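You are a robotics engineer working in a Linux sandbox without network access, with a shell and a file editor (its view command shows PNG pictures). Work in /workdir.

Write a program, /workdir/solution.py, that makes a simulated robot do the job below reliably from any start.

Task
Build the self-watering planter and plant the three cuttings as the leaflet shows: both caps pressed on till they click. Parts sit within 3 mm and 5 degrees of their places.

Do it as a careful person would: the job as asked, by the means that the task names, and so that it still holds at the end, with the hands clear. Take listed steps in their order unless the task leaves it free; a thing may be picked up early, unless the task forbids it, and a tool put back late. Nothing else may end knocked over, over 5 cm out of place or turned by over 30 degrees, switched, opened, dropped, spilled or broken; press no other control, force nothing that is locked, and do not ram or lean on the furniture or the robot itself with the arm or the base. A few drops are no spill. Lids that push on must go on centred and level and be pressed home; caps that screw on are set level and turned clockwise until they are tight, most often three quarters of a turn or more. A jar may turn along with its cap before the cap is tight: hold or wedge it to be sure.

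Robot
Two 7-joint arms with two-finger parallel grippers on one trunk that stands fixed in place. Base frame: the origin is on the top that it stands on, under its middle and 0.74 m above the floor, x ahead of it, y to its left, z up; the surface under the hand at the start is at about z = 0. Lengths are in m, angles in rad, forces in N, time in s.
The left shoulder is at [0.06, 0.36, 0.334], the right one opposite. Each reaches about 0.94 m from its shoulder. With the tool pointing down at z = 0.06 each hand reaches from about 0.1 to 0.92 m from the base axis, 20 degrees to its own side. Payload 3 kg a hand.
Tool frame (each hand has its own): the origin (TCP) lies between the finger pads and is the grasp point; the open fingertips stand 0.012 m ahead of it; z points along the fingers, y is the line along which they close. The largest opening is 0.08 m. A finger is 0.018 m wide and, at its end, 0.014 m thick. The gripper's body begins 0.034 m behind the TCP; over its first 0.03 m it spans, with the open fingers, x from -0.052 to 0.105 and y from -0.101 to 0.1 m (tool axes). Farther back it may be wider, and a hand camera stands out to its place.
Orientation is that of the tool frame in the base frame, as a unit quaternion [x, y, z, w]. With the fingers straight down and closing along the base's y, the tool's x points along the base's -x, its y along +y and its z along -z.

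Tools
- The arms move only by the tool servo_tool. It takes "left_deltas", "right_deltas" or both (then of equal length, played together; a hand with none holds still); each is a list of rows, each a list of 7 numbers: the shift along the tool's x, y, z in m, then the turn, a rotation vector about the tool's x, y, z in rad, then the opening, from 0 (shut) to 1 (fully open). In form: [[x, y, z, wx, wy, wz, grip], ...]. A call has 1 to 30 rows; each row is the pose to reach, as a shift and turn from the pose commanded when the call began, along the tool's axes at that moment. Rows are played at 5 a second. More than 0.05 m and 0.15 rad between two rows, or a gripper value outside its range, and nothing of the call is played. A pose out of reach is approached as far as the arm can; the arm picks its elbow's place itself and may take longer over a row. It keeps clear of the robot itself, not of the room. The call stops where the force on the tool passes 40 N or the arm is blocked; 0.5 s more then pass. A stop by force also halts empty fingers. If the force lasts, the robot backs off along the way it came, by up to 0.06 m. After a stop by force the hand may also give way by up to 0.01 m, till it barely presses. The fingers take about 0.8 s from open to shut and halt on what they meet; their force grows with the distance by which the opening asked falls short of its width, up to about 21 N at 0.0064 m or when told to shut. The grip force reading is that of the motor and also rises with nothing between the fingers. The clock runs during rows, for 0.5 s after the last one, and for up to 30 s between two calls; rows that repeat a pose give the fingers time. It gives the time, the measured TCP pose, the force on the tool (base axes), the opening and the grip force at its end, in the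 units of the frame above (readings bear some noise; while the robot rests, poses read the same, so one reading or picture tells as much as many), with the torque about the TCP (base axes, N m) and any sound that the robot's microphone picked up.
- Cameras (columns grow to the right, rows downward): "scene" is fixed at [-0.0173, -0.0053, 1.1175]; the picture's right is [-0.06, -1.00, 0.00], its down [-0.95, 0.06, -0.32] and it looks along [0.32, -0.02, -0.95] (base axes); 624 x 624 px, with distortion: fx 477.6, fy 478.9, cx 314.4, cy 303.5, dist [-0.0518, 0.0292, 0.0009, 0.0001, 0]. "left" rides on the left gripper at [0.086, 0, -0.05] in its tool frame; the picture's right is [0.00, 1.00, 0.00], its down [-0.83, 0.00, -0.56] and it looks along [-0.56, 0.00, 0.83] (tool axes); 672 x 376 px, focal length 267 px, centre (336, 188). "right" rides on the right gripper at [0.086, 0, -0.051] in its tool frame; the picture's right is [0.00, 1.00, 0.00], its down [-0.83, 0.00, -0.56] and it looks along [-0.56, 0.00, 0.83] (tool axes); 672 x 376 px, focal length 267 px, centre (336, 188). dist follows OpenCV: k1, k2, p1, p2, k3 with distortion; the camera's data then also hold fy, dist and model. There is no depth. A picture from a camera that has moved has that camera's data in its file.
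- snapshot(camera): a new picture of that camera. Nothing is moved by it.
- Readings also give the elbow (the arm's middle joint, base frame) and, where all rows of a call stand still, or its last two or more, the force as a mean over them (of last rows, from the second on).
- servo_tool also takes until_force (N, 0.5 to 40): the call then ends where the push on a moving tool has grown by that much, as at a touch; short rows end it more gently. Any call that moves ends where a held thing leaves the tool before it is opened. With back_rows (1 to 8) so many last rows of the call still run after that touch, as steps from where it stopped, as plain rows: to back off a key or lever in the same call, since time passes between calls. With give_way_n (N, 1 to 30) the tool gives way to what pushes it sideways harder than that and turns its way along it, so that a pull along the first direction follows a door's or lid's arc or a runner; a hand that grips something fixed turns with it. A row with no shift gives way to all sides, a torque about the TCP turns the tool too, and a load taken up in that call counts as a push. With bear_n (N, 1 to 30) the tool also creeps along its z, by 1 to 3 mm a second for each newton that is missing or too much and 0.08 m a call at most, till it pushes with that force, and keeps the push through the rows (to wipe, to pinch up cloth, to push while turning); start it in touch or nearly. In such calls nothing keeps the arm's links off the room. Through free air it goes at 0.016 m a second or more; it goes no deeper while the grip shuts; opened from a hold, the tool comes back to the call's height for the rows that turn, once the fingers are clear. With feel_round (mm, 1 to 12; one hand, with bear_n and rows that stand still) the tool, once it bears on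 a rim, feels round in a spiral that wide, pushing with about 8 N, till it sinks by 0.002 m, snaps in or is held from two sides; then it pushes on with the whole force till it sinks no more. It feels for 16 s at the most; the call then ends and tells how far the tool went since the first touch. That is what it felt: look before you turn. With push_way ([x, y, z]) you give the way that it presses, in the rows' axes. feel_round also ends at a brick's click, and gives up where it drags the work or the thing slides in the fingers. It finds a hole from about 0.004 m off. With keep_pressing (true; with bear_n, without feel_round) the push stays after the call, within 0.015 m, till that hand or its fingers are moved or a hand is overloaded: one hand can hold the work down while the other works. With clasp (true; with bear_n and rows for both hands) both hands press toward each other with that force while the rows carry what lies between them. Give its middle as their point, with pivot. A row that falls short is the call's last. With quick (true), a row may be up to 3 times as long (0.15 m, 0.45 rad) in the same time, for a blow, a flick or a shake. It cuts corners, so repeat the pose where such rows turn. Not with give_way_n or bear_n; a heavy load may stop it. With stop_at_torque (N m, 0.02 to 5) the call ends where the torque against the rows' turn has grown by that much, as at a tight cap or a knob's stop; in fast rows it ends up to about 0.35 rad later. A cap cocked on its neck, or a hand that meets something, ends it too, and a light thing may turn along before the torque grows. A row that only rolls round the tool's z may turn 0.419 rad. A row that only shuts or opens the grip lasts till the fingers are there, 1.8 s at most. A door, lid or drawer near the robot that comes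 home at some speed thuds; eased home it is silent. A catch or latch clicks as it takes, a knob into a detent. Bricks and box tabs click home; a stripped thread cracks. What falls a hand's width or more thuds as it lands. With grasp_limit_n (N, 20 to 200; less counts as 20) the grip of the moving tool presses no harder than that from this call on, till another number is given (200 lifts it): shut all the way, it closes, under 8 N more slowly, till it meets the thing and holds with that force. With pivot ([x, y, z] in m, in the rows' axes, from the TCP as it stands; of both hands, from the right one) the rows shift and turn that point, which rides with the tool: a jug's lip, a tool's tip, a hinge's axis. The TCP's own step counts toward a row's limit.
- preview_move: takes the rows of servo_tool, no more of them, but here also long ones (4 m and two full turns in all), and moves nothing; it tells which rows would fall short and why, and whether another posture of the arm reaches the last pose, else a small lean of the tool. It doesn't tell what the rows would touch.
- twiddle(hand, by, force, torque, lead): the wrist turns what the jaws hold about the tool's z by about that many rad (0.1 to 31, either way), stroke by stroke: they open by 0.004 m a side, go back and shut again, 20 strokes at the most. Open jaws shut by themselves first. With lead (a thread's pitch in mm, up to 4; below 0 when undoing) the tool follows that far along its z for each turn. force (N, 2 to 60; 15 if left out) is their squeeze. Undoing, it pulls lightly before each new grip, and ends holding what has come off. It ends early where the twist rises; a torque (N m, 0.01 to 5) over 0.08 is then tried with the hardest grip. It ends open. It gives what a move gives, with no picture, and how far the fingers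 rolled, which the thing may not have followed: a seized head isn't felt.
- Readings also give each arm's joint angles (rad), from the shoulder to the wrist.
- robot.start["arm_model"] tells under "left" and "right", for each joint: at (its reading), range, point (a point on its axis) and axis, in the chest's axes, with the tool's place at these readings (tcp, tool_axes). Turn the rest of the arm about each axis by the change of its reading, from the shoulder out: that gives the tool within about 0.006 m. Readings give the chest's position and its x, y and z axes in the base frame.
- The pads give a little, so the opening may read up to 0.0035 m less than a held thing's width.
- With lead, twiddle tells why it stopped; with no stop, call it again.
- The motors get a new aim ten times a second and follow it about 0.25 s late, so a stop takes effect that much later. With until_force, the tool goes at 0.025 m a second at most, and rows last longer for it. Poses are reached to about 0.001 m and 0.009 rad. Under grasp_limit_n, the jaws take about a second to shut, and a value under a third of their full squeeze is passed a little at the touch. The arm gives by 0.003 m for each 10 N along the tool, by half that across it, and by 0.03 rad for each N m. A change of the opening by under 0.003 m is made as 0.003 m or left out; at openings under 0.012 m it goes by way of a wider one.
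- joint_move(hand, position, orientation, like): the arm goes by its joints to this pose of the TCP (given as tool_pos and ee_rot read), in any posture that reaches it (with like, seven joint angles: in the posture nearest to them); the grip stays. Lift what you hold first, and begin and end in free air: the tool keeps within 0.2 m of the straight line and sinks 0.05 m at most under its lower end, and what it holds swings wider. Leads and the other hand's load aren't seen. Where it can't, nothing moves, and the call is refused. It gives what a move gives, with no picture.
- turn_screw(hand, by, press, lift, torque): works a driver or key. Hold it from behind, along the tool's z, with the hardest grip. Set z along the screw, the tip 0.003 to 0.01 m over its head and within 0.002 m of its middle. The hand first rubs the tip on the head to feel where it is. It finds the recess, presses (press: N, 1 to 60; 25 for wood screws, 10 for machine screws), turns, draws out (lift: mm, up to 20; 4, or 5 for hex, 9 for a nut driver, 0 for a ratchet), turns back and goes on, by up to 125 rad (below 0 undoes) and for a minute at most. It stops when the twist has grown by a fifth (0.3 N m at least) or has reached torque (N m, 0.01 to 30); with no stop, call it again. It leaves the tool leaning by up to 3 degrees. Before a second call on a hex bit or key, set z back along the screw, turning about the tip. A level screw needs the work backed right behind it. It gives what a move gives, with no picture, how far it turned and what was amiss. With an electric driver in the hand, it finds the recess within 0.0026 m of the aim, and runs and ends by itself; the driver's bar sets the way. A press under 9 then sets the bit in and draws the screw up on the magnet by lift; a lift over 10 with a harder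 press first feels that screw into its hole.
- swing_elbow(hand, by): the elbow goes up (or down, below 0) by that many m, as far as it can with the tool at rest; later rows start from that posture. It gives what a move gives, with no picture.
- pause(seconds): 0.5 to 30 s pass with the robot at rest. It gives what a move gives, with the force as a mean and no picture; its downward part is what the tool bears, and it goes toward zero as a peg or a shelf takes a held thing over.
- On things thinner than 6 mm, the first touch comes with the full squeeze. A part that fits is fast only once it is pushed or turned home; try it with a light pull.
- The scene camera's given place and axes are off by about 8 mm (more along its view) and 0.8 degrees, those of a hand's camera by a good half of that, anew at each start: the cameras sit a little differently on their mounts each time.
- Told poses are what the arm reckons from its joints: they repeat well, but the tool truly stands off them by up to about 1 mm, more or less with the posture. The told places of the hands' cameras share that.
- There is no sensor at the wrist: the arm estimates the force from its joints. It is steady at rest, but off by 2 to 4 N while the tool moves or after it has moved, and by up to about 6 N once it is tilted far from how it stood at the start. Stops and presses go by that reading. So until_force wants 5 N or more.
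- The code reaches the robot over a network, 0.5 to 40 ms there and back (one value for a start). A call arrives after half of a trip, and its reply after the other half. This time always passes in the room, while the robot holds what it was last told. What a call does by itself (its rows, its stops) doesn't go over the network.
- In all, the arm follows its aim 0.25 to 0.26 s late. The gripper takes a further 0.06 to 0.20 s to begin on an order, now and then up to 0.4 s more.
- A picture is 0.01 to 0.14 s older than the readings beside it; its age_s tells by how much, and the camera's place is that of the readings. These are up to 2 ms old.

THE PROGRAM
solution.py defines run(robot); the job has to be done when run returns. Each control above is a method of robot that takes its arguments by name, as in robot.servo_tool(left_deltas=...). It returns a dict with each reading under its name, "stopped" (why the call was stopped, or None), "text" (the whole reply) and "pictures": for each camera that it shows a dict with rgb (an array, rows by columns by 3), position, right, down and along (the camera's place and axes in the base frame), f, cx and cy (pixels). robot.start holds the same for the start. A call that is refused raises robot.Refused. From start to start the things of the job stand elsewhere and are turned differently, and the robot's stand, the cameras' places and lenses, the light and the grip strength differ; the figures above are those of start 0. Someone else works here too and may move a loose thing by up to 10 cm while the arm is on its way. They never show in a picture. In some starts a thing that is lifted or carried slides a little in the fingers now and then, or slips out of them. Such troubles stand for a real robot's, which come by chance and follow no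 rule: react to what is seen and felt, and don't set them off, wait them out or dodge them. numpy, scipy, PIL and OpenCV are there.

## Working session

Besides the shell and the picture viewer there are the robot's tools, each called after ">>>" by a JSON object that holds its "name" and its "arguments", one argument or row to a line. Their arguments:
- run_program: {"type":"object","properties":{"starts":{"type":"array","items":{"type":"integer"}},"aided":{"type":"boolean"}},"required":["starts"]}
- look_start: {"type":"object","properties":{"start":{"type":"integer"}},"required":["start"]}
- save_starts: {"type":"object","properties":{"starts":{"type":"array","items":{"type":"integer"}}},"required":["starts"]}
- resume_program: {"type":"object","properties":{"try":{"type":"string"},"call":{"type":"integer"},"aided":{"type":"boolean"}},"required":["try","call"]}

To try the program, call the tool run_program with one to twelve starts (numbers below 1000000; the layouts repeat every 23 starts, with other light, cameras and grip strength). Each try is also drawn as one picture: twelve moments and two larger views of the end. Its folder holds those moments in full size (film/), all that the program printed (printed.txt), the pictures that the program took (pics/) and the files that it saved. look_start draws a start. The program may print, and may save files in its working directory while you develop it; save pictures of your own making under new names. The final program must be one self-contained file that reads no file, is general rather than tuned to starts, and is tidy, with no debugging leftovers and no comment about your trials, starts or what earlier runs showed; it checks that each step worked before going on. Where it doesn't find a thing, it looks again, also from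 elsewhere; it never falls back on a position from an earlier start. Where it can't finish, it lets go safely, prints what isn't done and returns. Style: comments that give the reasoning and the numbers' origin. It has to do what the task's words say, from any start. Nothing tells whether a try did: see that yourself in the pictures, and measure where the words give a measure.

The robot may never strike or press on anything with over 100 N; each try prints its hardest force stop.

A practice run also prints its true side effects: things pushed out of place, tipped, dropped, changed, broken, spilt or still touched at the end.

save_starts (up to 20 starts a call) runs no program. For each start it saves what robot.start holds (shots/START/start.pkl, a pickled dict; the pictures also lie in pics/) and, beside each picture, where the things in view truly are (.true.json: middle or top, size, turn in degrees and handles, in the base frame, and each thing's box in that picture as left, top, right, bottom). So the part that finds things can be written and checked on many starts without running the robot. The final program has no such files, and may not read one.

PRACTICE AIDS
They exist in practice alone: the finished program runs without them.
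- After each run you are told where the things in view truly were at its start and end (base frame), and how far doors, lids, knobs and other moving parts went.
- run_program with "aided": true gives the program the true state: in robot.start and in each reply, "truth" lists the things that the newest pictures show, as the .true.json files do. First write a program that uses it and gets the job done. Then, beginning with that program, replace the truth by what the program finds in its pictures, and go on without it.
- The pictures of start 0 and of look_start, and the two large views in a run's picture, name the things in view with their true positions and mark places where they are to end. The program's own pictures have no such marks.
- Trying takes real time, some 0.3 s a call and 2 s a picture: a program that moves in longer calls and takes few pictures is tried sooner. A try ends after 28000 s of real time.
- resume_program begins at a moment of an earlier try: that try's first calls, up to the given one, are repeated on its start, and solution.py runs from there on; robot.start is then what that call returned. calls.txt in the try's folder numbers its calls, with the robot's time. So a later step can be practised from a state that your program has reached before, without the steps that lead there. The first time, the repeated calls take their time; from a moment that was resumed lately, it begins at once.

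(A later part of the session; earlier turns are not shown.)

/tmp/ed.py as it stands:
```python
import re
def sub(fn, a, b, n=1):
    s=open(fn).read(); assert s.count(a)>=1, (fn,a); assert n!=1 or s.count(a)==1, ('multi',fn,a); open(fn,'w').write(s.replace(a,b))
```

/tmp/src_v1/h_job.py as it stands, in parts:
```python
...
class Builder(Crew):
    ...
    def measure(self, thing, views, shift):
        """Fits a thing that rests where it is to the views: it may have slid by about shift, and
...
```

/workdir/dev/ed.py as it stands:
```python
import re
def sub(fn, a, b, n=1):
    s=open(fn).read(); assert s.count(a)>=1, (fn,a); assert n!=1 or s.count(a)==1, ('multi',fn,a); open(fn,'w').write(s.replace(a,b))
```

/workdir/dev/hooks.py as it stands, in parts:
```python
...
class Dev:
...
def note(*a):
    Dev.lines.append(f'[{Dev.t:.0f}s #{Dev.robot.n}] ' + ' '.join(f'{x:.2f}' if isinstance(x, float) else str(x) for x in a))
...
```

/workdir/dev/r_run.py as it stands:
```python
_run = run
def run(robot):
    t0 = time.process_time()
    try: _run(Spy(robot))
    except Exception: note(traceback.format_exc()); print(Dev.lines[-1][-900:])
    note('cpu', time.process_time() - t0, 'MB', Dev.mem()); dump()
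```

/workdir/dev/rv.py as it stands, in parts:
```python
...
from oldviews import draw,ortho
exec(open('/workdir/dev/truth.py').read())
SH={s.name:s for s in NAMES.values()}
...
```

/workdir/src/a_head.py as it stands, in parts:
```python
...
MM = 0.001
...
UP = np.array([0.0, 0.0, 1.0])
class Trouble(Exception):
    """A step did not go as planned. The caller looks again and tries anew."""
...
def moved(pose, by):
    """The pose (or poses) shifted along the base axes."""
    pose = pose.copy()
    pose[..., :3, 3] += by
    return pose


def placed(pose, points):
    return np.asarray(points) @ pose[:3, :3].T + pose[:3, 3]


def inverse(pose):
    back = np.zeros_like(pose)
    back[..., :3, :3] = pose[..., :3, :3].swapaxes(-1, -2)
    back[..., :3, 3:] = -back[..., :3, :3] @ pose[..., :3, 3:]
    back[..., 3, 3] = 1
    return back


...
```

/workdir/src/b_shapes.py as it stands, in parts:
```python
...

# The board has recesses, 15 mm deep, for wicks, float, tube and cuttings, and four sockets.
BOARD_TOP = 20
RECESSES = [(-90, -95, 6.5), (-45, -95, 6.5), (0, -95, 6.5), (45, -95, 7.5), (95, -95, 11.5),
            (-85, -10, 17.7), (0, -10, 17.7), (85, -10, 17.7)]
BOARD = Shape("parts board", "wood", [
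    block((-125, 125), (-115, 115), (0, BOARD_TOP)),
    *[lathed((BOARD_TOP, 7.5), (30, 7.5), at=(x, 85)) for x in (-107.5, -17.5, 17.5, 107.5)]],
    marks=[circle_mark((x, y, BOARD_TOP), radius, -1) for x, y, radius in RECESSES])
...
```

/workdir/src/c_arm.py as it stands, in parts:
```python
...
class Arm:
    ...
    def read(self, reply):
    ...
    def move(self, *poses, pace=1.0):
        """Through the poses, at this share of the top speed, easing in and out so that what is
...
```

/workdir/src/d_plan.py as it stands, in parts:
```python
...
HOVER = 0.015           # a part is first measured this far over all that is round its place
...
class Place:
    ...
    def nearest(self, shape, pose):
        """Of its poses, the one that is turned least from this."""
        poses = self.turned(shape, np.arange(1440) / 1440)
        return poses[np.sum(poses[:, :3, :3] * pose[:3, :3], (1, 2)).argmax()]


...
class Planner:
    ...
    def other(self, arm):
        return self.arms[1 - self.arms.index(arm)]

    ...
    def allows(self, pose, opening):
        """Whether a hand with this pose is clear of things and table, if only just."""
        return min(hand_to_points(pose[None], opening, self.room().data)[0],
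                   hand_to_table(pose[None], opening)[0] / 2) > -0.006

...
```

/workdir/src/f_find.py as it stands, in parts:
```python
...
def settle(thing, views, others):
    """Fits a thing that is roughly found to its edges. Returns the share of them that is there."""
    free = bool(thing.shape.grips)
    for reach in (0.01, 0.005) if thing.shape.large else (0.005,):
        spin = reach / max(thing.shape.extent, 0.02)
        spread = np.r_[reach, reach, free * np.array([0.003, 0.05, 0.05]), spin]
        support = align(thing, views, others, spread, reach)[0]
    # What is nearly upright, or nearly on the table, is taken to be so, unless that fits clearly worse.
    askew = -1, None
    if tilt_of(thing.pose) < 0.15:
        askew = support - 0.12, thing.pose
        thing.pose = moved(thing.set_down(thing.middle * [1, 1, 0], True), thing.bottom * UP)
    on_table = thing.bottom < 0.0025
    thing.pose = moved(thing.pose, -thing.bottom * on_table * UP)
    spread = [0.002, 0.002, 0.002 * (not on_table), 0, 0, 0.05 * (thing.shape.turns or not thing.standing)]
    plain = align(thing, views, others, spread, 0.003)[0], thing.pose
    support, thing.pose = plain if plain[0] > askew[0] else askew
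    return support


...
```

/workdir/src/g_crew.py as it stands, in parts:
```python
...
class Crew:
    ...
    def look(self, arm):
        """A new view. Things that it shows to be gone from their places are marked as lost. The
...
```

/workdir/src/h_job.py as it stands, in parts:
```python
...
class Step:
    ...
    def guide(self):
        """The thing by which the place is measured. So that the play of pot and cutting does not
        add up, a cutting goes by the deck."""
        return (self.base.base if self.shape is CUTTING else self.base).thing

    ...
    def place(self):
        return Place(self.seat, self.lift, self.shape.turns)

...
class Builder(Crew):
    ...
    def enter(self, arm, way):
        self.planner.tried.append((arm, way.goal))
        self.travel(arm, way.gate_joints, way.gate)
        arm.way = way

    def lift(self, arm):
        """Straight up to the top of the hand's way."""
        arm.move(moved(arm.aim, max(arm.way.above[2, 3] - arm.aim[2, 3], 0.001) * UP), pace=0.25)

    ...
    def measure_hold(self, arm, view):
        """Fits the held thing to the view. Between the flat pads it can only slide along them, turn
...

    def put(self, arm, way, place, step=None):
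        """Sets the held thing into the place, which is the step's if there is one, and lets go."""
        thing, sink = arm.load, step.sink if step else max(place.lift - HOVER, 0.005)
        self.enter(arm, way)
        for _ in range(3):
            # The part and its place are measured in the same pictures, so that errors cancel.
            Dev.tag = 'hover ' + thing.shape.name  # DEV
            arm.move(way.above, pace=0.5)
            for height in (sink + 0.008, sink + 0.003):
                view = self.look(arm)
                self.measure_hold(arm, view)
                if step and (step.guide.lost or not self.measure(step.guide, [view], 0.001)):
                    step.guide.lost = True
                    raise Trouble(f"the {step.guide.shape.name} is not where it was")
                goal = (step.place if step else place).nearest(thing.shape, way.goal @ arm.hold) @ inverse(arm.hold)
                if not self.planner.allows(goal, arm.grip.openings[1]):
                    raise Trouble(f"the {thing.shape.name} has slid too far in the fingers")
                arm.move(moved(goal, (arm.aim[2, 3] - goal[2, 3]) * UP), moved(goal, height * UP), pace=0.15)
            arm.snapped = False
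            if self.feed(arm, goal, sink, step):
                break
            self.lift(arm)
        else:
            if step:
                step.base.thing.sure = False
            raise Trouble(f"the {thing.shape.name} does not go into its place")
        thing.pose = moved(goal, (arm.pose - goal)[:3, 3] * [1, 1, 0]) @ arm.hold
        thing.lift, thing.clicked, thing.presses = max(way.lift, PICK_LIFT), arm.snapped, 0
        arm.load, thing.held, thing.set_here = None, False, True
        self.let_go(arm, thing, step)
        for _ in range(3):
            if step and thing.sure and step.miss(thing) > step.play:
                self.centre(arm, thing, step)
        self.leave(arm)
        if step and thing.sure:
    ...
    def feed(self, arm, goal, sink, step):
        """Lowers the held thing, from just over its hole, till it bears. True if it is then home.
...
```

```bash
cd /workdir && cp -r src bak/src_1430 && cat > /tmp/x.py <<'E'
import sys; sys.path.insert(0,'/workdir/dev')
from ed import sub
sub('/workdir/src/b_shapes.py','''# The board has recesses, 15 mm deep, for wicks, float, tube and cuttings, and four sockets.
BOARD_TOP = 20
''','''# The board has recesses for wicks, float, tube and cuttings, and four sockets that go as deep.
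BOARD_TOP, RECESS_FLOOR = 20, 5
''')
sub('/workdir/src/f_find.py','''    on_table = thing.bottom < 0.0025
    thing.pose = moved(thing.pose, -thing.bottom * on_table * UP)
    spread = [0.002, 0.002, 0.002 * (not on_table), 0, 0, 0.05 * (thing.shape.turns or not thing.standing)]
''','''    # A tall, thin thing's outline tells little of its height. If it reaches into the board, it stands in a recess.
    sunk = thing.standing and thing.bottom < (BOARD_TOP - 4) * MM and any(
        np.abs(placed(inverse(other.pose), thing.middle)[:2]).max() < 0.115 for other in others if other.shape is BOARD)
    resting = sunk or thing.bottom < 0.0025
    thing.pose = moved(thing.pose, resting * (sunk * RECESS_FLOOR * MM - thing.bottom) * UP)
    spread = [0.002, 0.002, 0.002 * (not resting), 0, 0, 0.05 * (thing.shape.turns or not thing.standing)]
''')
sub('/workdir/src/h_job.py','''    def put(self, arm, way, place, step=None):
        """Sets the held thing into the place, which is the step's if there is one, and lets go."""
        thing, sink = arm.load, step.sink if step else max(place.lift - HOVER, 0.005)
        self.enter(arm, way)
        for _ in range(3):
            # The part and its place are measured in the same pictures, so that errors cancel.
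            Dev.tag = 'hover ' + thing.shape.name  # DEV
            arm.move(way.above, pace=0.5)
            for height in (sink + 0.008, sink + 0.003):
                view = self.look(arm)
                self.measure_hold(arm, view)
                if step and (step.guide.lost or not self.measure(step.guide, [view], 0.001)):
                    step.guide.lost = True
                    raise Trouble(f"the {step.guide.shape.name} is not where it was")
                goal = (step.place if step else place).nearest(thing.shape, way.goal @ arm.hold) @ inverse(arm.hold)
                if not self.planner.allows(goal, arm.grip.openings[1]):
                    raise Trouble(f"the {thing.shape.name} has slid too far in the fingers")
                arm.move(moved(goal, (arm.aim[2, 3] - goal[2, 3]) * UP), moved(goal, height * UP), pace=0.15)
            arm.snapped = False
            if self.feed(arm, goal, sink, step):
                break
            self.lift(arm)
        else:
            if step:
                step.base.thing.sure = False
            raise Trouble(f"the {thing.shape.name} does not go into its place")
''','''    def line_up(self, arm, place, sink, step):
        """Brings the held thing to just over its hole. Returns the tool's pose at which it will be
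        home. The part and its place are measured in the same pictures, so that errors cancel."""
        shape = arm.load.shape
        Dev.tag = 'hover ' + shape.name  # DEV
        for height in (sink + 0.008, sink + 0.003):
            view = self.look(arm)
            self.measure_hold(arm, view)
            if step and (step.guide.lost or not self.measure(step.guide, [view], 0.001)):
                step.guide.lost = True
                raise Trouble(f"the {step.guide.shape.name} is not where it was")
            goal = (step.place if step else place).nearest(shape, arm.way.goal @ arm.hold) @ inverse(arm.hold)
            if not self.planner.allows(goal, arm.grip.openings[1]):
                raise Trouble(f"the {shape.name} has slid too far in the fingers")
            arm.move(moved(goal, (arm.aim[2, 3] - goal[2, 3]) * UP), moved(goal, height * UP), pace=0.15)
        return goal

    def put(self, arm, way, place, step=None):
        """Sets the held thing into the place, which is the step's if there is one, and lets go."""
        thing, goal, sink = arm.load, way.goal, step.sink if step else max(place.lift - HOVER, 0.005)
        self.enter(arm, way)
        arm.move(way.above, pace=0.5)
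        arm.snapped = False
        try:
            for _ in range(3):
                goal = self.line_up(arm, place, sink, step)
                if self.feed(arm, goal, sink, step):
                    break
                self.lift(arm)
            else:
                if step:
                    step.base.thing.sure = False
                raise Trouble(f"the {thing.shape.name} does not go into its place")
        except Slip as slip:    # from here it may well have dropped into its place, so it is looked for there first
            print(f"Trouble: {slip}.")
            note('TROUBLE', slip, 'over its place')  # DEV
''')
E
./py /tmp/x.py && grep -n "class Slip" -A8 src/a_head.py && grep -n "RECESS_FLOOR\|15 mm" src/*.py | cut -c1-160; awk 'length>120 && !/# DEV/' src/*.py
```

```text
44:class Slip(Trouble):
45-    """The held thing has left this arm's fingers."""
46-
47-    def __init__(self, arm):
48-        super().__init__(f"a part slipped out of the {arm.side} hand")
49-        self.arm = arm
50-
51-
52-# ----------------------------------------------------------------------------- poses
src/b_shapes.py:265:BOARD_TOP, RECESS_FLOOR = 20, 5
src/f_find.py:149:    thing.pose = moved(thing.pose, resting * (sunk * RECESS_FLOOR * MM - thing.bottom) * UP)
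```

```bash
cd /workdir && export OMP_NUM_THREADS=1 && ./build dev/r_run.py && cat dev/t_survey.py | head -40; timeout 560 ./py dev/t_survey.py 033,15 032,7 028,63 024,25 2>&1 | cut -c1-170 | grep -i "==\|float\|arch\|tube\|bad\|Error" 
```

```text
2608 solution.py
# ./py dev/t_survey.py run,start ... : the survey's find with the saved views of a newer run
from offline import *
from t_drop import table_of
for a in sys.argv[1:]:
    run=tuple(map(int,a.split(',')));V,A,_=run_views(run,['survey','calib'],err=True);P=world(run[1]%23);tb=table_of(run);t0=time.time();rnd=np.random.default_rng(0)
    nx=run_views(run,err=True)[0][len(V)]
    for s in A: A[s].camera_error=[v for v in run_views(run)[0] if v.arm.side==s][-1].e['err']
    known=[t for t in nx.things if t.shape is TROUGH];out=[]
    for sh in THINGS[1:]:
        t=find(sh,V,known,tb,tb,rnd);L=' '.join('%.2f/%.2f@%d,%d,%d/%d'%l for l in sorted(find.log,reverse=True)[:2])
        if t:
            known.append(t);u=min(P.all(sh),key=lambda u:np.linalg.norm(u.middle-t.middle));d=np.linalg.norm(t.middle-u.middle)/MM
            if sh is not LEAFLET and (d>(6 if t.sure else 15) or max(find.log)[0]<1.15): out.append(f'{sh.name} d{d:.0f} sure {t.sure} {L}')
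        else: out.append(f'{sh.name} NONE {L}')
    print(run,f'{time.time()-t0:.0f}s unsure',sum(not t.sure for t in known),'\n   '.join(out),flush=True)
```

```bash
cd /workdir && export OMP_NUM_THREADS=1 && sed -i "s/if sh is not LEAFLET and (d>/if sh in (FLOAT,ARCH): out.append(f'{sh.name} z {t.middle[2]\/MM:.1f} {t.sure}')\n            if sh is not LEAFLET and (d>/" dev/t_survey.py && timeout 570 ./py dev/t_survey.py 033,15 032,7 028,63 2>&1 | cut -c1-170
```

```text
(33, 15) 88s unsure 4 cane arch z 92.5 True
   cane arch z 92.5 True
   gauge float z 57.5 True
(32, 7) 90s unsure 5 cane arch z 92.5 True
   cane arch z 92.5 True
   gauge float z 57.5 True
(28, 63) 91s unsure 6 cane arch z 92.5 True
   cane arch z 92.5 False
   gauge float z 57.5 True
```

>>> {"name": "run_program", "arguments": {
  "starts": [207,208,209,210,211,212,213,214]
}}

```text
start 207: the program ran to its end; ended at 1183 s after 761 calls; force stops 0; side effects: none; picture: runs/034_start207/film.png
truly, at the start (base frame, m): planter deck middle [0.385, 0.39, 0.018], turned 0.0 degrees; wick middle [0.535, -0.271, 0.018], turned -102.0 degrees; inner pot middle [0.413, 0.265, 0.02], turned 162.0 degrees; pothos cutting middle [0.297, -0.449, 0.06], turned -25.0 degrees; wick middle [0.136, 0.099, 0.018], turned 10.0 degrees; inner pot middle [0.461, 0.163, 0.02], turned -11.0 degrees; pothos cutting middle [0.11, -0.223, 0.06], turned 83.0 degrees; wick middle [0.504, -0.218, 0.018], turned -107.0 degrees; inner pot middle [0.426, -0.023, 0.02], turned 39.0 degrees; pothos cutting middle [0.581, -0.32, 0.06], turned -90.0 degrees; gauge tube middle [0.5, -0.167, 0.048], turned 111.0 degrees; gauge float middle [0.235, -0.29, 0.058], turned -90.0 degrees; cane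 arch middle [0.415, -0.182, 0.092], turned -90.0 degrees; cane arch middle [0.415, -0.307, 0.092], turned -90.0 degrees; filler cap middle [0.102, 0.176, 0.01], turned -109.0 degrees; leaflet middle [0.65, -0.008, 0.133], turned -95.0 degrees
truly, at the end (base frame, m): planter deck middle [0.296, 0.101, 0.071], turned -90.0 degrees; inner pot middle [0.288, 0.216, 0.06], turned 126.0 degrees; pothos cutting middle [0.287, 0.034, 0.104], turned -90.0 degrees; inner pot middle [0.287, 0.127, 0.06], turned -129.0 degrees; pothos cutting middle [0.288, 0.215, 0.104], turned -90.0 degrees; wick middle [0.287, 0.035, 0.026], turned -156.0 degrees; inner pot middle [0.289, 0.036, 0.06], turned 107.0 degrees; pothos cutting middle [0.287, 0.125, 0.104], turned -90.0 degrees; gauge tube middle [0.267, -0.039, 0.056], turned -12.0 degrees; gauge float middle [0.266, -0.038, 0.065], turned -52.0 degrees; cane arch middle [0.342, 0.206, 0.152], turned -90.0 degrees; cane arch middle [0.341, 0.066, 0.152], turned -90.0 degrees; filler cap middle [0.323, -0.039, 0.077], turned 92.0 degrees; gauge cap middle [0.267, -0.039, 0.114], turned -80.0 degrees
The planter is built and planted.

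start 208: the program ran to its end; ended at 1969 s after 1181 calls; force stops 1, the hardest at 44 N; side effects: none; picture: runs/034_start208/film.png
truly, at the start (base frame, m): planter deck middle [0.372, 0.606, 0.018], turned 75.0 degrees; inner pot middle [0.412, 0.361, 0.02], turned 152.0 degrees; pothos cutting middle [0.282, -0.336, 0.06], turned 37.0 degrees; wick middle [0.412, -0.324, 0.018], turned 98.0 degrees; inner pot middle [0.451, 0.249, 0.02], turned 153.0 degrees; pothos cutting middle [0.073, 0.104, 0.06], turned 121.0 degrees; wick middle [0.154, -0.206, 0.018], turned -5.0 degrees; inner pot middle [0.402, 0.158, 0.02], turned -93.0 degrees; pothos cutting middle [0.123, -0.037, 0.06], turned -175.0 degrees; gauge tube middle [0.522, -0.038, 0.048], turned -124.0 degrees; gauge float middle [0.235, -0.19, 0.058], turned -90.0 degrees; cane arch middle [0.415, -0.083, 0.092], turned -90.0 degrees; cane arch middle [0.415, -0.208, 0.092], turned -90.0 degrees; filler cap middle [0.179, 0.372, 0.01], turned 86.0 degrees; gauge cap middle [0.113, 0.641, 0.015], turned 63.0 degrees; leaflet middle [0.66, 0.148, 0.133], turned -90.0 degrees
truly, at the end (base frame, m): planter deck middle [0.296, 0.2, 0.071], turned -90.0 degrees; inner pot middle [0.288, 0.315, 0.06], turned 177.0 degrees; pothos cutting middle [0.287, 0.313, 0.104], turned -90.0 degrees; wick middle [0.287, 0.315, 0.026], turned -144.0 degrees; inner pot middle [0.287, 0.135, 0.06], turned 98.0 degrees; pothos cutting middle [0.286, 0.223, 0.104], turned -90.0 degrees; inner pot middle [0.288, 0.225, 0.06], turned -157.0 degrees; pothos cutting middle [0.287, 0.134, 0.104], turned -89.0 degrees; gauge tube middle [0.268, 0.06, 0.056], turned -106.0 degrees;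 cane arch middle [0.341, 0.305, 0.152], turned 90.0 degrees; cane arch middle [0.341, 0.165, 0.152], turned -90.0 degrees; filler cap middle [0.324, 0.06, 0.077], turned -72.0 degrees; gauge cap middle [0.268, 0.06, 0.114], turned 28.0 degrees
Trouble: a part slipped out of the left hand.
The planter is built and planted.

start 209: the program ran to its end; ended at 1206 s after 781 calls; force stops 0; side effects: none; picture: runs/034_start209/film.png
truly, at the start (base frame, m): planter deck middle [0.4, 0.496, 0.018], turned 0.0 degrees; wick middle [0.132, -0.057, 0.018], turned -101.0 degrees; inner pot middle [0.414, 0.262, 0.02], turned 30.0 degrees; pothos cutting middle [0.128, 0.163, 0.06], turned -4.0 degrees; wick middle [0.539, -0.087, 0.018], turned 0.0 degrees; inner pot middle [0.422, 0.38, 0.02], turned -178.0 degrees; pothos cutting middle [0.321, -0.146, 0.065], turned -5.0 degrees; wick middle [0.07, -0.228, 0.018], turned 77.0 degrees; inner pot middle [0.489, 0.081, 0.02], turned -166.0 degrees; pothos cutting middle [0.534, -0.259, 0.06], turned 145.0 degrees; gauge tube middle [0.098, 0.042, 0.048], turned 172.0 degrees; gauge float middle [0.235, -0.19, 0.058], turned -90.0 degrees; cane arch middle [0.415, -0.083, 0.092], turned -90.0 degrees; cane arch middle [0.415, -0.208, 0.092], turned -90.0 degrees; filler cap middle [0.339, 0.637, 0.01], turned -70.0 degrees; gauge cap middle [0.191, 0.631, 0.015], turned 144.0 degrees
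truly, at the end (base frame, m): planter deck middle [0.295, 0.201, 0.071], turned -90.0 degrees; inner pot middle [0.287, 0.316, 0.06], turned 0.0 degrees; pothos cutting middle [0.287, 0.224, 0.104], turned -90.0 degrees; inner pot middle [0.288, 0.225, 0.06], turned 58.0 degrees; pothos cutting middle [0.287, 0.314, 0.104], turned -90.0 degrees; inner pot middle [0.286, 0.134, 0.06], turned -47.0 degrees; pothos cutting middle [0.286, 0.133, 0.104], turned -90.0 degrees; gauge tube middle [0.268, 0.061, 0.056], turned -55.0 degrees; gauge float middle [0.268, 0.061, 0.065], turned -65.0 degrees; cane arch middle [0.341, 0.305, 0.152], turned 90.0 degrees; cane arch middle [0.341, 0.165, 0.152], turned -90.0 degrees; filler cap middle [0.323, 0.061, 0.077], turned -172.0 degrees; gauge cap middle [0.268, 0.061, 0.114], turned -87.0 degrees
The planter is built and planted.

start 210: the program ran to its end; ended at 1199 s after 766 calls; force stops 0; side effects: none; picture: runs/034_start210/film.png
truly, at the start (base frame, m): planter deck middle [0.37, 0.185, 0.018], turned -2.0 degrees; wick middle [0.459, -0.273, 0.018], turned 166.0 degrees; inner pot middle [0.167, 0.059, 0.02], turned -14.0 degrees; pothos cutting middle [0.196, -0.54, 0.06], turned -3.0 degrees; wick middle [0.432, -0.141, 0.018], turned 103.0 degrees; inner pot middle [0.443, -0.043, 0.02], turned 143.0 degrees; pothos cutting middle [0.445, -0.642, 0.06], turned 14.0 degrees; wick middle [0.157, -0.269, 0.018], turned -14.0 degrees; inner pot middle [0.113, -0.129, 0.02], turned -88.0 degrees; pothos cutting middle [0.509, -0.451, 0.06], turned -9.0 degrees; gauge tube middle [0.201, -0.135, 0.048], turned -95.0 degrees; gauge float middle [0.235, -0.49, 0.058], turned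 -90.0 degrees; cane arch middle [0.415, -0.382, 0.092], turned -90.0 degrees; cane arch middle [0.415, -0.507, 0.092], turned -90.0 degrees; gauge cap middle [0.507, 0.305, 0.015], turned -46.0 degrees; leaflet middle [0.639, -0.195, 0.133], turned -92.0 degrees
truly, at the end (base frame, m): planter deck middle [0.295, -0.101, 0.071], turned -90.0 degrees; inner pot middle [0.287, 0.013, 0.06], turned -172.0 degrees; pothos cutting middle [0.285, -0.078, 0.104], turned -88.0 degrees; inner pot middle [0.287, -0.076, 0.06], turned 49.0 degrees; pothos cutting middle [0.285, -0.168, 0.104], turned -90.0 degrees; wick middle [0.287, -0.165, 0.026], turned -20.0 degrees; inner pot middle [0.286, -0.166, 0.06], turned 84.0 degrees; pothos cutting middle [0.286, 0.012, 0.104], turned -90.0 degrees; gauge tube middle [0.267, -0.241, 0.056], turned 48.0 degrees; gauge float middle [0.267, -0.241, 0.065], turned -7.0 degrees; cane arch middle [0.34, 0.004, 0.152], turned 90.0 degrees; cane arch middle [0.341, -0.136, 0.152], turned -90.0 degrees; filler cap middle [0.323, -0.241, 0.078], turned 56.0 degrees; gauge cap middle [0.267, -0.241, 0.114], turned -18.0 degrees
The planter is built and planted.

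start 211: the program ran to its end; ended at 1126 s after 735 calls; force stops 0; side effects: none; picture: runs/034_start211/film.png
truly, at the start (base frame, m): planter deck middle [0.329, 0.459, 0.018], turned -178.0 degrees; wick middle [0.518, -0.034, 0.018], turned 6.0 degrees; inner pot middle [0.427, 0.172, 0.02], turned -59.0 degrees; pothos cutting middle [0.529, -0.255, 0.06], turned -166.0 degrees; wick middle [0.506, -0.09, 0.018], turned -116.0 degrees; inner pot middle [0.412, 0.322, 0.02], turned -114.0 degrees; pothos cutting middle [0.117, 0.09, 0.06], turned 156.0 degrees; wick middle [0.112, -0.235, 0.018], turned 138.0 degrees; inner pot middle [0.441, -0.002, 0.02], turned 10.0 degrees; pothos cutting middle [0.48, -0.334, 0.06], turned 173.0 degrees; gauge tube middle [0.119, -0.109, 0.048], turned -178.0 degrees; gauge float middle [0.235, -0.29, 0.058], turned -90.0 degrees; cane arch middle [0.415, -0.182, 0.092], turned -90.0 degrees; cane arch middle [0.415, -0.307, 0.092], turned -90.0 degrees; filler cap middle [0.096, 0.238, 0.01], turned 150.0 degrees; gauge cap middle [0.358, 0.584, 0.015], turned 128.0 degrees
truly, at the end (base frame, m): planter deck middle [0.295, 0.099, 0.071], turned -90.0 degrees; inner pot middle [0.287, 0.214, 0.06], turned -53.0 degrees; pothos cutting middle [0.286, 0.123, 0.104], turned -90.0 degrees; inner pot middle [0.287, 0.035, 0.06], turned -150.0 degrees; pothos cutting middle [0.286, 0.212, 0.104], turned -91.0 degrees; inner pot middle [0.287, 0.123, 0.06], turned 137.0 degrees; pothos cutting middle [0.285, 0.032, 0.104], turned -90.0 degrees; gauge tube middle [0.266, -0.041, 0.056], turned 101.0 degrees; gauge float middle [0.266, -0.04, 0.065], turned -85.0 degrees; cane arch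 middle [0.341, 0.204, 0.152], turned -90.0 degrees; cane arch middle [0.341, 0.065, 0.152], turned -90.0 degrees; filler cap middle [0.323, -0.041, 0.077], turned -173.0 degrees; gauge cap middle [0.266, -0.041, 0.114], turned 38.0 degrees
The planter is built and planted.

start 212: the program ran to its end; ended at 1368 s after 916 calls; force stops 0; side effects: none; picture: runs/034_start212/film.png
truly, at the start (base frame, m): planter deck middle [0.395, 0.382, 0.018], turned -1.0 degrees; inner pot middle [0.282, 0.521, 0.02], turned 61.0 degrees; pothos cutting middle [0.497, -0.102, 0.06], turned -60.0 degrees; inner pot middle [0.486, -0.004, 0.02], turned 147.0 degrees; pothos cutting middle [0.526, -0.319, 0.06], turned -129.0 degrees; gauge float middle [0.235, -0.29, 0.058], turned -90.0 degrees; cane arch middle [0.415, -0.182, 0.092], turned -90.0 degrees; cane arch middle [0.415, -0.307, 0.092], turned -90.0 degrees; filler cap middle [0.489, 0.53, 0.01], turned -30.0 degrees; gauge cap middle [0.435, 0.175, 0.015], turned -147.0 degrees; leaflet middle [0.663, 0.049, 0.133], turned -90.0 degrees; planter trough middle [0.295, 0.1, 0.03], turned -90.0 degrees; parts board middle [0.33, -0.245, 0.015], turned -90.0 degrees
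truly, at the end (base frame, m): planter deck middle [0.294, 0.099, 0.071], turned -90.0 degrees; wick middle [0.287, 0.125, 0.026], turned -52.0 degrees; inner pot middle [0.286, 0.033, 0.06], turned 20.0 degrees; pothos cutting middle [0.285, 0.212, 0.104], turned -90.0 degrees; inner pot middle [0.285, 0.215, 0.06], turned 12.0 degrees; pothos cutting middle [0.285, 0.032, 0.104], turned -90.0 degrees; wick middle [0.287, 0.034, 0.026], turned -133.0 degrees; inner pot middle [0.286, 0.124, 0.06], turned -179.0 degrees; pothos cutting middle [0.286, 0.122, 0.104], turned -90.0 degrees; gauge tube middle [0.266, -0.041, 0.056], turned 79.0 degrees; gauge float middle [0.265, -0.041, 0.065], turned -178.0 degrees; cane arch middle [0.34, 0.204, 0.152], turned -90.0 degrees; cane arch middle [0.34, 0.064, 0.152], turned -90.0 degrees; filler cap middle [0.322, -0.041, 0.077], turned -103.0 degrees; gauge cap middle [0.266, -0.042, 0.115], turned 53.0 degrees
Trouble: a part slipped out of the left hand.
Trouble: a part slipped out of the right hand.
The planter is built and planted.

start 213: the program ran to its end; ended at 1380 s after 843 calls; force stops 0; side effects: none; picture: runs/034_start213/film.png
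truly, at the start (base frame, m): planter deck middle [0.322, 0.405, 0.018], turned -1.0 degrees; wick middle [0.462, -0.002, 0.018], turned -134.0 degrees; inner pot middle [0.167, 0.227, 0.02], turned 21.0 degrees; pothos cutting middle [0.171, 0.056, 0.06], turned 156.0 degrees; inner pot middle [0.435, 0.065, 0.02], turned 71.0 degrees; pothos cutting middle [0.18, -0.081, 0.06], turned -84.0 degrees; wick middle [0.227, -0.393, 0.018], turned 75.0 degrees; inner pot middle [0.419, 0.208, 0.02], turned 44.0 degrees; pothos cutting middle [0.548, -0.355, 0.06], turned 30.0 degrees; gauge tube middle [0.173, -0.411, 0.048], turned 65.0 degrees; gauge float middle [0.235, -0.29, 0.058], turned -90.0 degrees; cane arch middle [0.415, -0.183, 0.092], turned -90.0 degrees; cane arch middle [0.415, -0.308, 0.092], turned -90.0 degrees; filler cap middle [0.202, 0.548, 0.01], turned 28.0 degrees; gauge cap middle [0.325, 0.618, 0.015], turned -125.0 degrees; leaflet middle [0.634, 0.02, 0.133], turned -97.0 degrees
truly, at the end (base frame, m): planter deck middle [0.295, 0.1, 0.071], turned -90.0 degrees; inner pot middle [0.287, 0.215, 0.06], turned 82.0 degrees; pothos cutting middle [0.287, 0.214, 0.104], turned -89.0 degrees; inner pot middle [0.287, 0.036, 0.06], turned 180.0 degrees; pothos cutting middle [0.288, 0.123, 0.104], turned -90.0 degrees; wick middle [0.287, 0.034, 0.026], turned -47.0 degrees; inner pot middle [0.287, 0.125, 0.06], turned 159.0 degrees; pothos cutting middle [0.287, 0.033, 0.104], turned -89.0 degrees; gauge tube middle [0.268, -0.04, 0.056], turned 173.0 degrees; gauge float middle [0.269, -0.04, 0.065], turned -132.0 degrees; cane arch middle [0.341, 0.205, 0.152], turned -90.0 degrees; cane arch middle [0.341, 0.065, 0.152], turned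 -90.0 degrees; filler cap middle [0.323, -0.04, 0.077], turned 170.0 degrees; gauge cap middle [0.268, -0.04, 0.114], turned -74.0 degrees
The planter is built and planted.

start 214: the program ran to its end; ended at 1409 s after 889 calls; force stops 0; side effects: none; picture: runs/034_start214/film.png
truly, at the start (base frame, m): planter deck middle [0.379, 0.4, 0.018], turned 4.0 degrees; wick middle [0.167, 0.147, 0.018], turned -63.0 degrees; inner pot middle [0.488, 0.137, 0.02], turned 20.0 degrees; pothos cutting middle [0.318, -0.153, 0.065], turned -22.0 degrees; wick middle [0.145, -0.268, 0.018], turned 121.0 degrees; inner pot middle [0.488, 0.011, 0.02], turned -14.0 degrees; pothos cutting middle [0.096, -0.147, 0.06], turned -3.0 degrees; wick middle [0.103, -0.094, 0.018], turned 95.0 degrees; inner pot middle [0.408, -0.015, 0.02], turned 176.0 degrees; pothos cutting middle [0.248, -0.376, 0.06], turned 114.0 degrees; gauge tube middle [0.504, -0.219, 0.048], turned 123.0 degrees; gauge float middle [0.227, -0.279, 0.058], turned -92.0 degrees; cane arch middle [0.411, -0.178, 0.092], turned -92.0 degrees; cane arch middle [0.407, -0.303, 0.092], turned -92.0 degrees; filler cap middle [0.147, 0.1, 0.01], turned -101.0 degrees; gauge cap middle [0.421, 0.561, 0.015], turned -108.0 degrees
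truly, at the end (base frame, m): planter deck middle [0.296, 0.101, 0.071], turned -90.0 degrees; inner pot middle [0.289, 0.215, 0.06], turned 56.0 degrees; pothos cutting middle [0.289, 0.213, 0.104], turned -89.0 degrees; inner pot middle [0.289, 0.035, 0.06], turned 129.0 degrees; pothos cutting middle [0.288, 0.033, 0.104], turned -89.0 degrees; inner pot middle [0.288, 0.125, 0.06], turned -87.0 degrees; pothos cutting middle [0.287, 0.123, 0.104], turned -89.0 degrees; gauge tube middle [0.268, -0.039, 0.056], turned 153.0 degrees; gauge float middle [0.269, -0.039, 0.065], turned 166.0 degrees; cane arch middle [0.342, 0.206, 0.152], turned -90.0 degrees; cane arch middle [0.342, 0.065, 0.152], turned -90.0 degrees; filler cap middle [0.324, -0.039, 0.077], turned -150.0 degrees; gauge cap middle [0.268, -0.039, 0.114], turned 16.0 degrees
Trouble: the left hand was stopped: out of reach.
Trouble: a part slipped out of the left hand.
The planter is built and planted.
```

```bash
cd /workdir && for s in 207 208 209 210 211 212 213 214; do echo "== $s"; grep "TROUBLE\|STOP\|MISSED\|felt\|centre\|pushed\|noway\|no view\|view failed" runs/034_start$s/log.txt | grep -v "until\|push on the tool\|it sank" | cut -c1-190 | head -14; done; grep "float" runs/034_start208/log.txt | tail -5 | cut -c1-200
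```

```text
== 207
[305s #211]   felt [-0.4 -0.8 -0.2] [0.3 1.1 1.7]
[363s #244]   felt [-1.5 -1.5 -1. ] [-0.9  0.5  1. ]
[902s #585]   felt [ 2.   0.9 -1.1] [-0.6 -1.1  0.3]
[908s #589]   centre 2.43
[964s #623]   felt [ 1.   0.4 -0.4] [-0.5  0.1 -0.3]
== 208
[355s #263]   no view [ 86.4 421.9 112.9]
[631s #412]   felt [-2.5  0.8 -2.4] [ 0.6 -1.3  0.3]
[769s #477]   pushed [ 0.  59.7 -0.1] [ 0.4 -2.2 -0.6]
[916s #560] STOP joint_move stopped (left hand): the held thing left the tool; the commanded pose is now the measured one
[916s #560] TROUBLE a part slipped out of the left hand
[947s #582]   view failed the right arm finds no free way
[947s #582]   view failed the right arm finds no free way
[1692s #1018]   centre 2.64
[1762s #1054]   felt [-0.8 -0.1 -0.6] [ 1.2 -5.   7.7]
== 209
[1017s #659]   centre 1.60
[1088s #704]   centre 1.71
[1149s #745]   centre 2.46
== 210
[914s #590]   centre 2.16
[1022s #660]   centre 1.54
[1152s #736]   centre 1.62
== 211
== 212
[754s #524] STOP servo_tool stopped in row 5 (left hand): the held thing left the tool; the commanded pose is now the measured one
[754s #524] TROUBLE a part slipped out of the left hand
[1001s #676]   centre 2.66
[1083s #729] STOP servo_tool stopped in row 6 (right hand): the held thing left the tool; the commanded pose is now the measured one
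[1083s #729] TROUBLE a part slipped out of the right hand
[1230s #831]   centre 1.71
[1299s #873]   centre 1.85
[1314s #882]   centre 1.21
== 213
[320s #216]   felt [-0.1 -0.3 -0.8] [-0.6  1.1  0.7]
[389s #254]   felt [-1.2 -0.2 -0.9] [ 0.6 -0.9  1.4]
[631s #398]   felt [-0.9 -2.8 -0.6] [-1.5  2.   6.8]
[1055s #646]   centre 2.83
[1071s #655]   centre 3.68
[1128s #689]   felt [ 3.1 -0.1 -0.5] [0.5 2.  0.1]
[1133s #693]   centre 4.63
[1307s #800]   centre 1.47
[1324s #809]   centre 1.21
== 214
[386s #265]   felt [-1.9  1.7 -1.4] [ 0.9  1.2 -0.6]
[435s #278] TROUBLE the left hand was stopped: out of reach
[653s #403]   felt [-0.9 -0.3 -0.3] [-0.8  3.2 -1.7]
[699s #434]   felt [1.9 0.4 1. ] [-2.1  0.3  1.6]
[940s #594] STOP joint_move stopped (left hand): the held thing left the tool; the commanded pose is now the measured one
[940s #594] TROUBLE a part slipped out of the left hand
[1070s #673]   felt [-0.7  4.9  1.3] [0.2 1.1 7.4]
[1151s #724]   centre 2.65
[1515s #908]   measure gauge float 0.99 67 0.93323016 [0. 0. 0.] err None
[1517s #910]   measure gauge float 0.99 103 0.8983838 [ 0.1 -0.1  0.1] err None
[1517s #910]   measure gauge float 0.99 170 0.91552377 [-0.1  0.1  0.1] err None
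[1521s #913]   measure gauge float 0.95 345 0.9004624 [-0.   0.1  0.1] err None
[1559s #933]   sits gauge float 0.95 22 0.88928086 [ 0.1 -0.5  0.5] 0.15 err None
```

View /workdir/runs/034_start208/film.png

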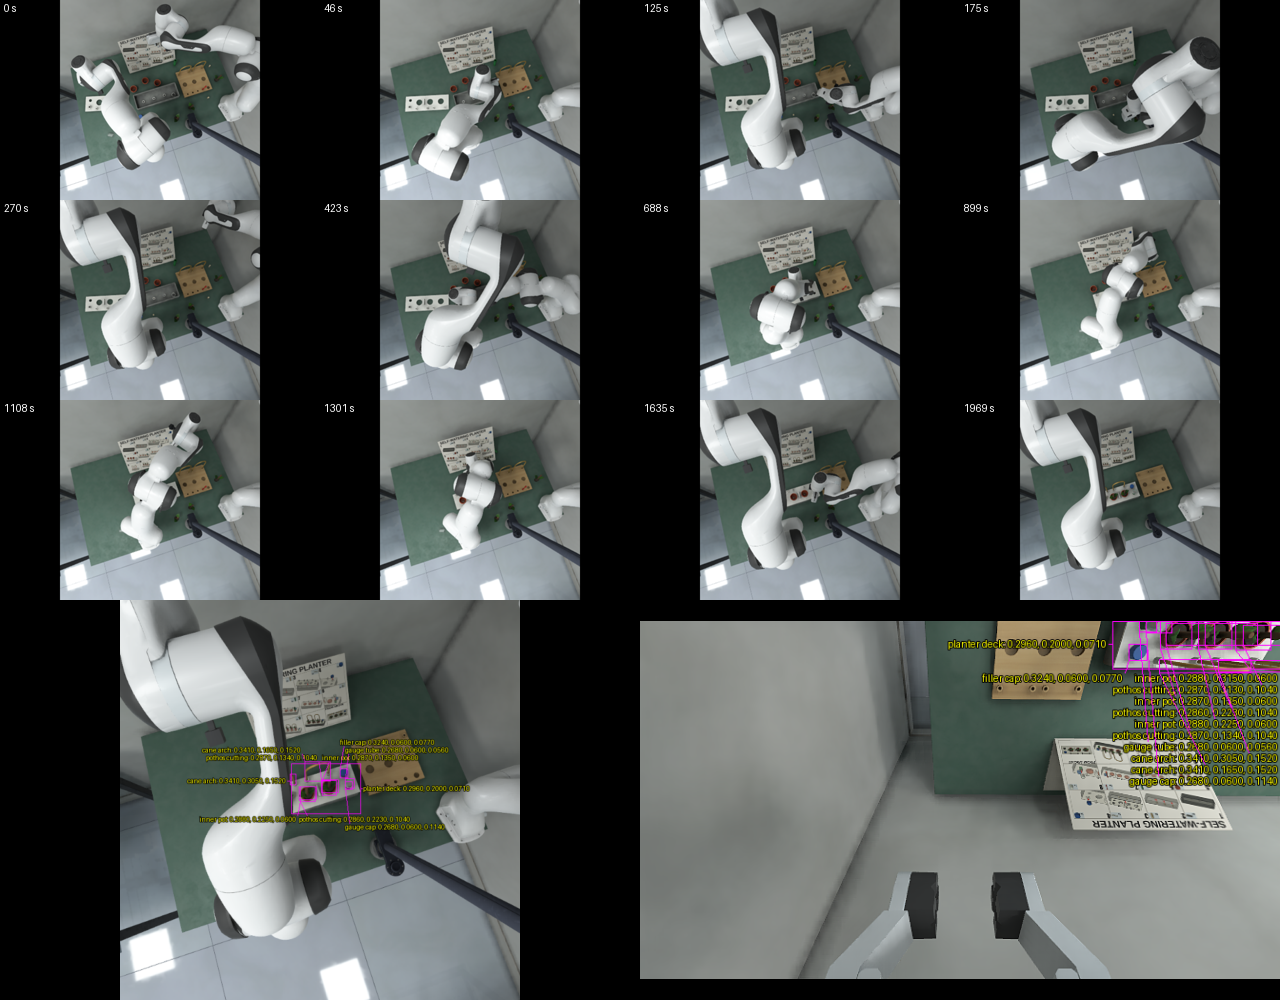

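```bash
cd /workdir && cat > dev/around.sh <<'E'
#!/bin/bash
# dev/around.sh run start from to
awk -F'#' -v a=$3 -v b=$4 '{split($2,x,"]"); if (x[1]+0>=a && x[1]+0<=b) print}' /workdir/runs/$1_start$2/log.txt | sed 's/ err None//' | cut -c1-${5:-200}
E
chmod +x dev/around.sh; dev/around.sh 034 214 268 300 300; echo; grep "pressed" runs/034_start208/log.txt | cut -c1-150; echo; for s in 208 212 214; do grep "PLAN\|slipped\|\] find \|inspect" runs/034_start$s/log.txt | awk '/PLAN/{p=1} p' | grep -B1 -A4 slipped | sed 's/ None//' | cut -c1-150; done
```

```text
[392s #269]   sits wick 0.86 58 0.9529562 [-0.5 -0.1 -1.4] 0.20
[392s #269]   TRUE None 0.47
[394s #270] PLAN wick left [ 145.3 -269.1   18. ] g 0 p-29y-163 p-29y-171 10.34 True
[432s #275]   arrived 2 [ 0.9  0.6 -0.2] 0.19
[434s #277]   measure wick 0.84 87 0.7613286 [ 0.2  0.5 -0.1]
[434s #277]   measure wick 0.84 87 0.7611013 [ 0.   0.  -0.1]
[435s #278] SHORT .768, -2.072] left_elbow: [0.1249, 0.118, 0.5439] left hand out of reach, approached as far as the arm can: row 3 (row 3: the arm would meet the robot's body; short by 0.003 m and 0.0 rad) right_tool_
[435s #278] TROUBLE the left hand was stopped: out of reach
[436s #279] PLAN cutting right [  94.2 -146.8   60. ] g 0 p36y62 p36y-144 0.64 [ 633. -281.    0.]
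[461s #285]   arrived 1 [ 0.3 -0.7 -0.1] 0.30
[462s #287]   measure cutting 0.91 112 0.4675908 [ 0.2 -0.4  0. ]
[462s #287]   measure cutting 0.91 112 0.4676864 [ 0. -0.  0.]
[464s #289]   measure cutting 0.92 125 0.4663056 [-0.6  0.  -0. ]
[464s #289]   measure cutting 0.90 235 0.46941617 [ 0.2 -0.   0.1]
[468s #292]   measure cutting 0.90 384 0.4775593 [-0.3  0.  -0.2]
[471s #293]   width 10.90
[472s #295]   hold 0.50 0.97 104 [-0.3 -0.  -0.4] [-0.  -0.2  0.7]
[477s #297]   posture right [ 9.7  0.2 -9.8 -0.2  0.4  0.3 -0.3] [ 0.5  0.  -0.1  2.5  1.   0.6  0.9]
[479s #298]   arrived 2 [-0.  -0.6  0.4] 0.25

[1233s #744]   pressed 15 [ 1.3 -1.8  3.6] [ 1.3 -1.9 -0.3] False
[1238s #746]   pressed 25 [ 0.6 -2.   3.1] [-0.2  1.7  9.4] False
[1242s #748]   pressed 35 [ 0.9 -1.4  3.1] [-2.3  4.2 24.4] False
[1246s #750]   pressed 40 [ 0.5 -1.2  2.3] [ 1.9 -2.1  0.7] True
[1629s #978]   pressed 15 [-1.   1.  -0.5] [ 2.3 -1.4  2.2] False
[1634s #980]   pressed 25 [-0.9  0.8 -0.9] [ 0.  -2.8 13.6] False
[1638s #982]   pressed 35 [-0.   0.9 -1.5] [-1.4 -2.5 22.4] False
[1642s #984]   pressed 40 [-0.9  0.8 -2.2] [ 1.1 -4.9 30.2] True

[854s #542] PLAN gauge tube left [ 573.8 -185.3   47.5] g 1 p54y120 p54y12 13.29 [158.8 382.5   4. ]
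[916s #560] TROUBLE a part slipped out of the left hand
[941s #580] find gauge tube None 0.79/0.18@664,-77,28/67 0.70/0.16@663,-78,32/60 None
[1098s #675] find gauge tube [667. -80.  25.] False 0.90/0.20@666,-79,25/71 0.89/0.20@666,-79,24/71
[1139s #703] inspect gauge tube 5 [665. -76.  14.] 1.30/0.21@664,-75,14/85 0.62/0.21@664,-76,16/94
[1139s #703] PLAN filler cap left [158.8 414.5  10. ] g 0 p54y57 p54y-131 16.02 True
[734s #509] PLAN gauge float left [ 233.1 -289.5   57.5] g 0 p-1y-175 p-1y-113 0.39 True
[754s #524] TROUBLE a part slipped out of the left hand
[780s #546] find gauge float [ 235. -291.   58.] True 1.62/0.45@235,-291,57/0 1.49/0.38@235,-291,57/0
[780s #546] PLAN gauge float left [ 235.4 -291.    57.5] g 0 p9y-12 p9y-78 0.76 True
[831s #576] PLAN gauge cap left [435.  174.7  15. ] g 0 p22y33 p22y-93 3.03 [465.9 118.   15. ]
[895s #605] PLAN gauge cap left [464.6 136.3  15. ] g 0 p-29y-94 p61y68 1.48 True
--
[1061s #715] PLAN cutting right [ 496.  -100.3   60. ] g 0 p40y-120 p40y-150 0.48 True
[1083s #729] TROUBLE a part slipped out of the right hand
[1106s #748] find cutting [ 496. -100.   60.] False 1.79/0.41@496,-100,60/0
[1128s #767] inspect cutting 5 [ 496. -101.   60.] 1.78/0.47@495,-100,60/0
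[1128s #767] PLAN cutting right [ 495.7 -100.5   60. ] g 0 p-20y51 p-20y13 0.86 True
[1180s #799] PLAN cutting right [ 526.3 -318.9   61.2] g 0 p20y148 p20y-173 0.32 True
[913s #576] PLAN gauge float left [ 228.  -280.1   57.5] g 0 p0y-175 p0y-3 0.59 True
[940s #594] TROUBLE a part slipped out of the left hand
[962s #613] find gauge float [ 243. -250.   72.] True 2.15/0.59@243,-249,72/0 1.89/0.47@243,-249,72/0
[962s #613] PLAN gauge float left [ 243.2 -249.8   72.2] g 0 p3y-4 p3y-131 0.30 True
[1016s #645] PLAN gauge cap left [421.1 560.8  15.6] g 0 p46y-108 p-42y-162 1.13 True
[1110s #696] PLAN cane arch right [ 411.8 -179.2   92.5] g 0 p8y88 p8y90 0.04 True
```

```bash
cd /workdir && cat > /tmp/pr.py <<'E'
import re,glob,collections
C=collections.Counter();per=[]
for f in sorted(glob.glob('/workdir/runs/0[23]*_start*/log.txt')):
    L=[(m[1],m[2]) for m in re.finditer(r'pressed (\d+) .* (True|False)',open(f).read())]
    r=[a+('!' if b=='False' else '') for a,b in L if b=='True' or a=='40']
    per.append((f.split('/')[3],r))
    for x in r: C[x]+=1
print(C); print([p for p in per if any(x.startswith('40') for x in p[1])])
E
./py /tmp/pr.py
```

```text
Counter({'35': 56, '15': 38, '40': 10, '25': 5, '40!': 1})
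[('024_start38', ['15', '40!']), ('026_start61', ['15', '40']), ('028_start63', ['40', '40']), ('028_start66', ['35', '40']), ('028_start67', ['35', '40']), ('030_start78', ['35', '40']), ('032_start5', ['35', '40']), ('034_start208', ['40', '40']), ('034_start210', ['15', '40'])]
```

```bash
cd /workdir && grep -h "pressed\|touch" runs/024_start38/log.txt | cut -c1-140; grep -h "pressed 40" runs/0[23]*_start*/log.txt | cut -c1-120; grep -n "TROUBLE" runs/024_start38/log.txt | head; cat runs/034_start208/printed.txt | head; ls runs/034_start208
```

```text
[546s #362]   touch [ 1.6 -0.9  1.8] [-0.4  0.2  1.1]
[548s #363]   pressed 15 [ 1.3 -0.7  0.8] [ 0.  -0.5  1.8] True
[884s #566]   touch [ 0.2 -1.  -1. ] [0.  0.9 6.5]
[886s #567]   pressed 15 [ 0.2 -1.1 -0.9] [0.5 0.2 3.9] False
[891s #569]   pressed 25 [ 0.5 -0.3 -1.3] [0.1 0.3 9.9] False
[896s #571]   pressed 35 [ 1.1 -1.6 -1.4] [-0.9  3.  15.8] False
[899s #573]   pressed 40 [ 0.2 -1.5 -1.6] [ 0.2  6.8 21.3] False
[899s #573]   pressed 40 [ 0.2 -1.5 -1.6] [ 0.2  6.8 21.3] False
[945s #590]   pressed 40 [-0.1 -1.5 -1.6] [-1.7  5.5 26.5] True
[685s #445]   pressed 40 [-0.2  0.2 -0.6] [-2.4 -0.2  2.5] True
[1054s #670]   pressed 40 [-0.  -1.4 -2.3] [-1.6 -0.3 25.8] True
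[904s #589]   pressed 40 [ 0.4 -0.8 -2.5] [-2.3 -5.2 31.3] True
[952s #608]   pressed 40 [-0.2 -0.8 -1.7] [-1.1  4.2 29.5] True
[1111s #683]   pressed 40 [-1.  -0.3 -2.2] [ 1.8  5.  27.3] True
[1535s #958]   pressed 40 [ 0.2 -1.4 -2.3] [ 0.3  1.2 29.4] True
[1246s #750]   pressed 40 [ 0.5 -1.2  2.3] [ 1.9 -2.1  0.7] True
[1642s #984]   pressed 40 [-0.9  0.8 -2.2] [ 1.1 -4.9 30.2] True
[863s #555]   pressed 40 [ 0.4 -0.3 -1.6] [-0.6  3.4 30.7] True
447:[1144s #725] TROUBLE a part slipped out of the right hand
482:[1245s #782] TROUBLE a part slipped out of the right hand
561:[1494s #923] TROUBLE the cutting has slid too far in the fingers
590:[1564s #971] TROUBLE something is not where it was
611:[1615s #1014] TROUBLE no grip is to be had on the cutting
926:[2102s #1193] TROUBLE the cutting is not to be found
Trouble: a part slipped out of the left hand.
The planter is built and planted.
calls.txt
dev.pkl
film
film.png
log.txt
pics
printed.txt
solution.py
```

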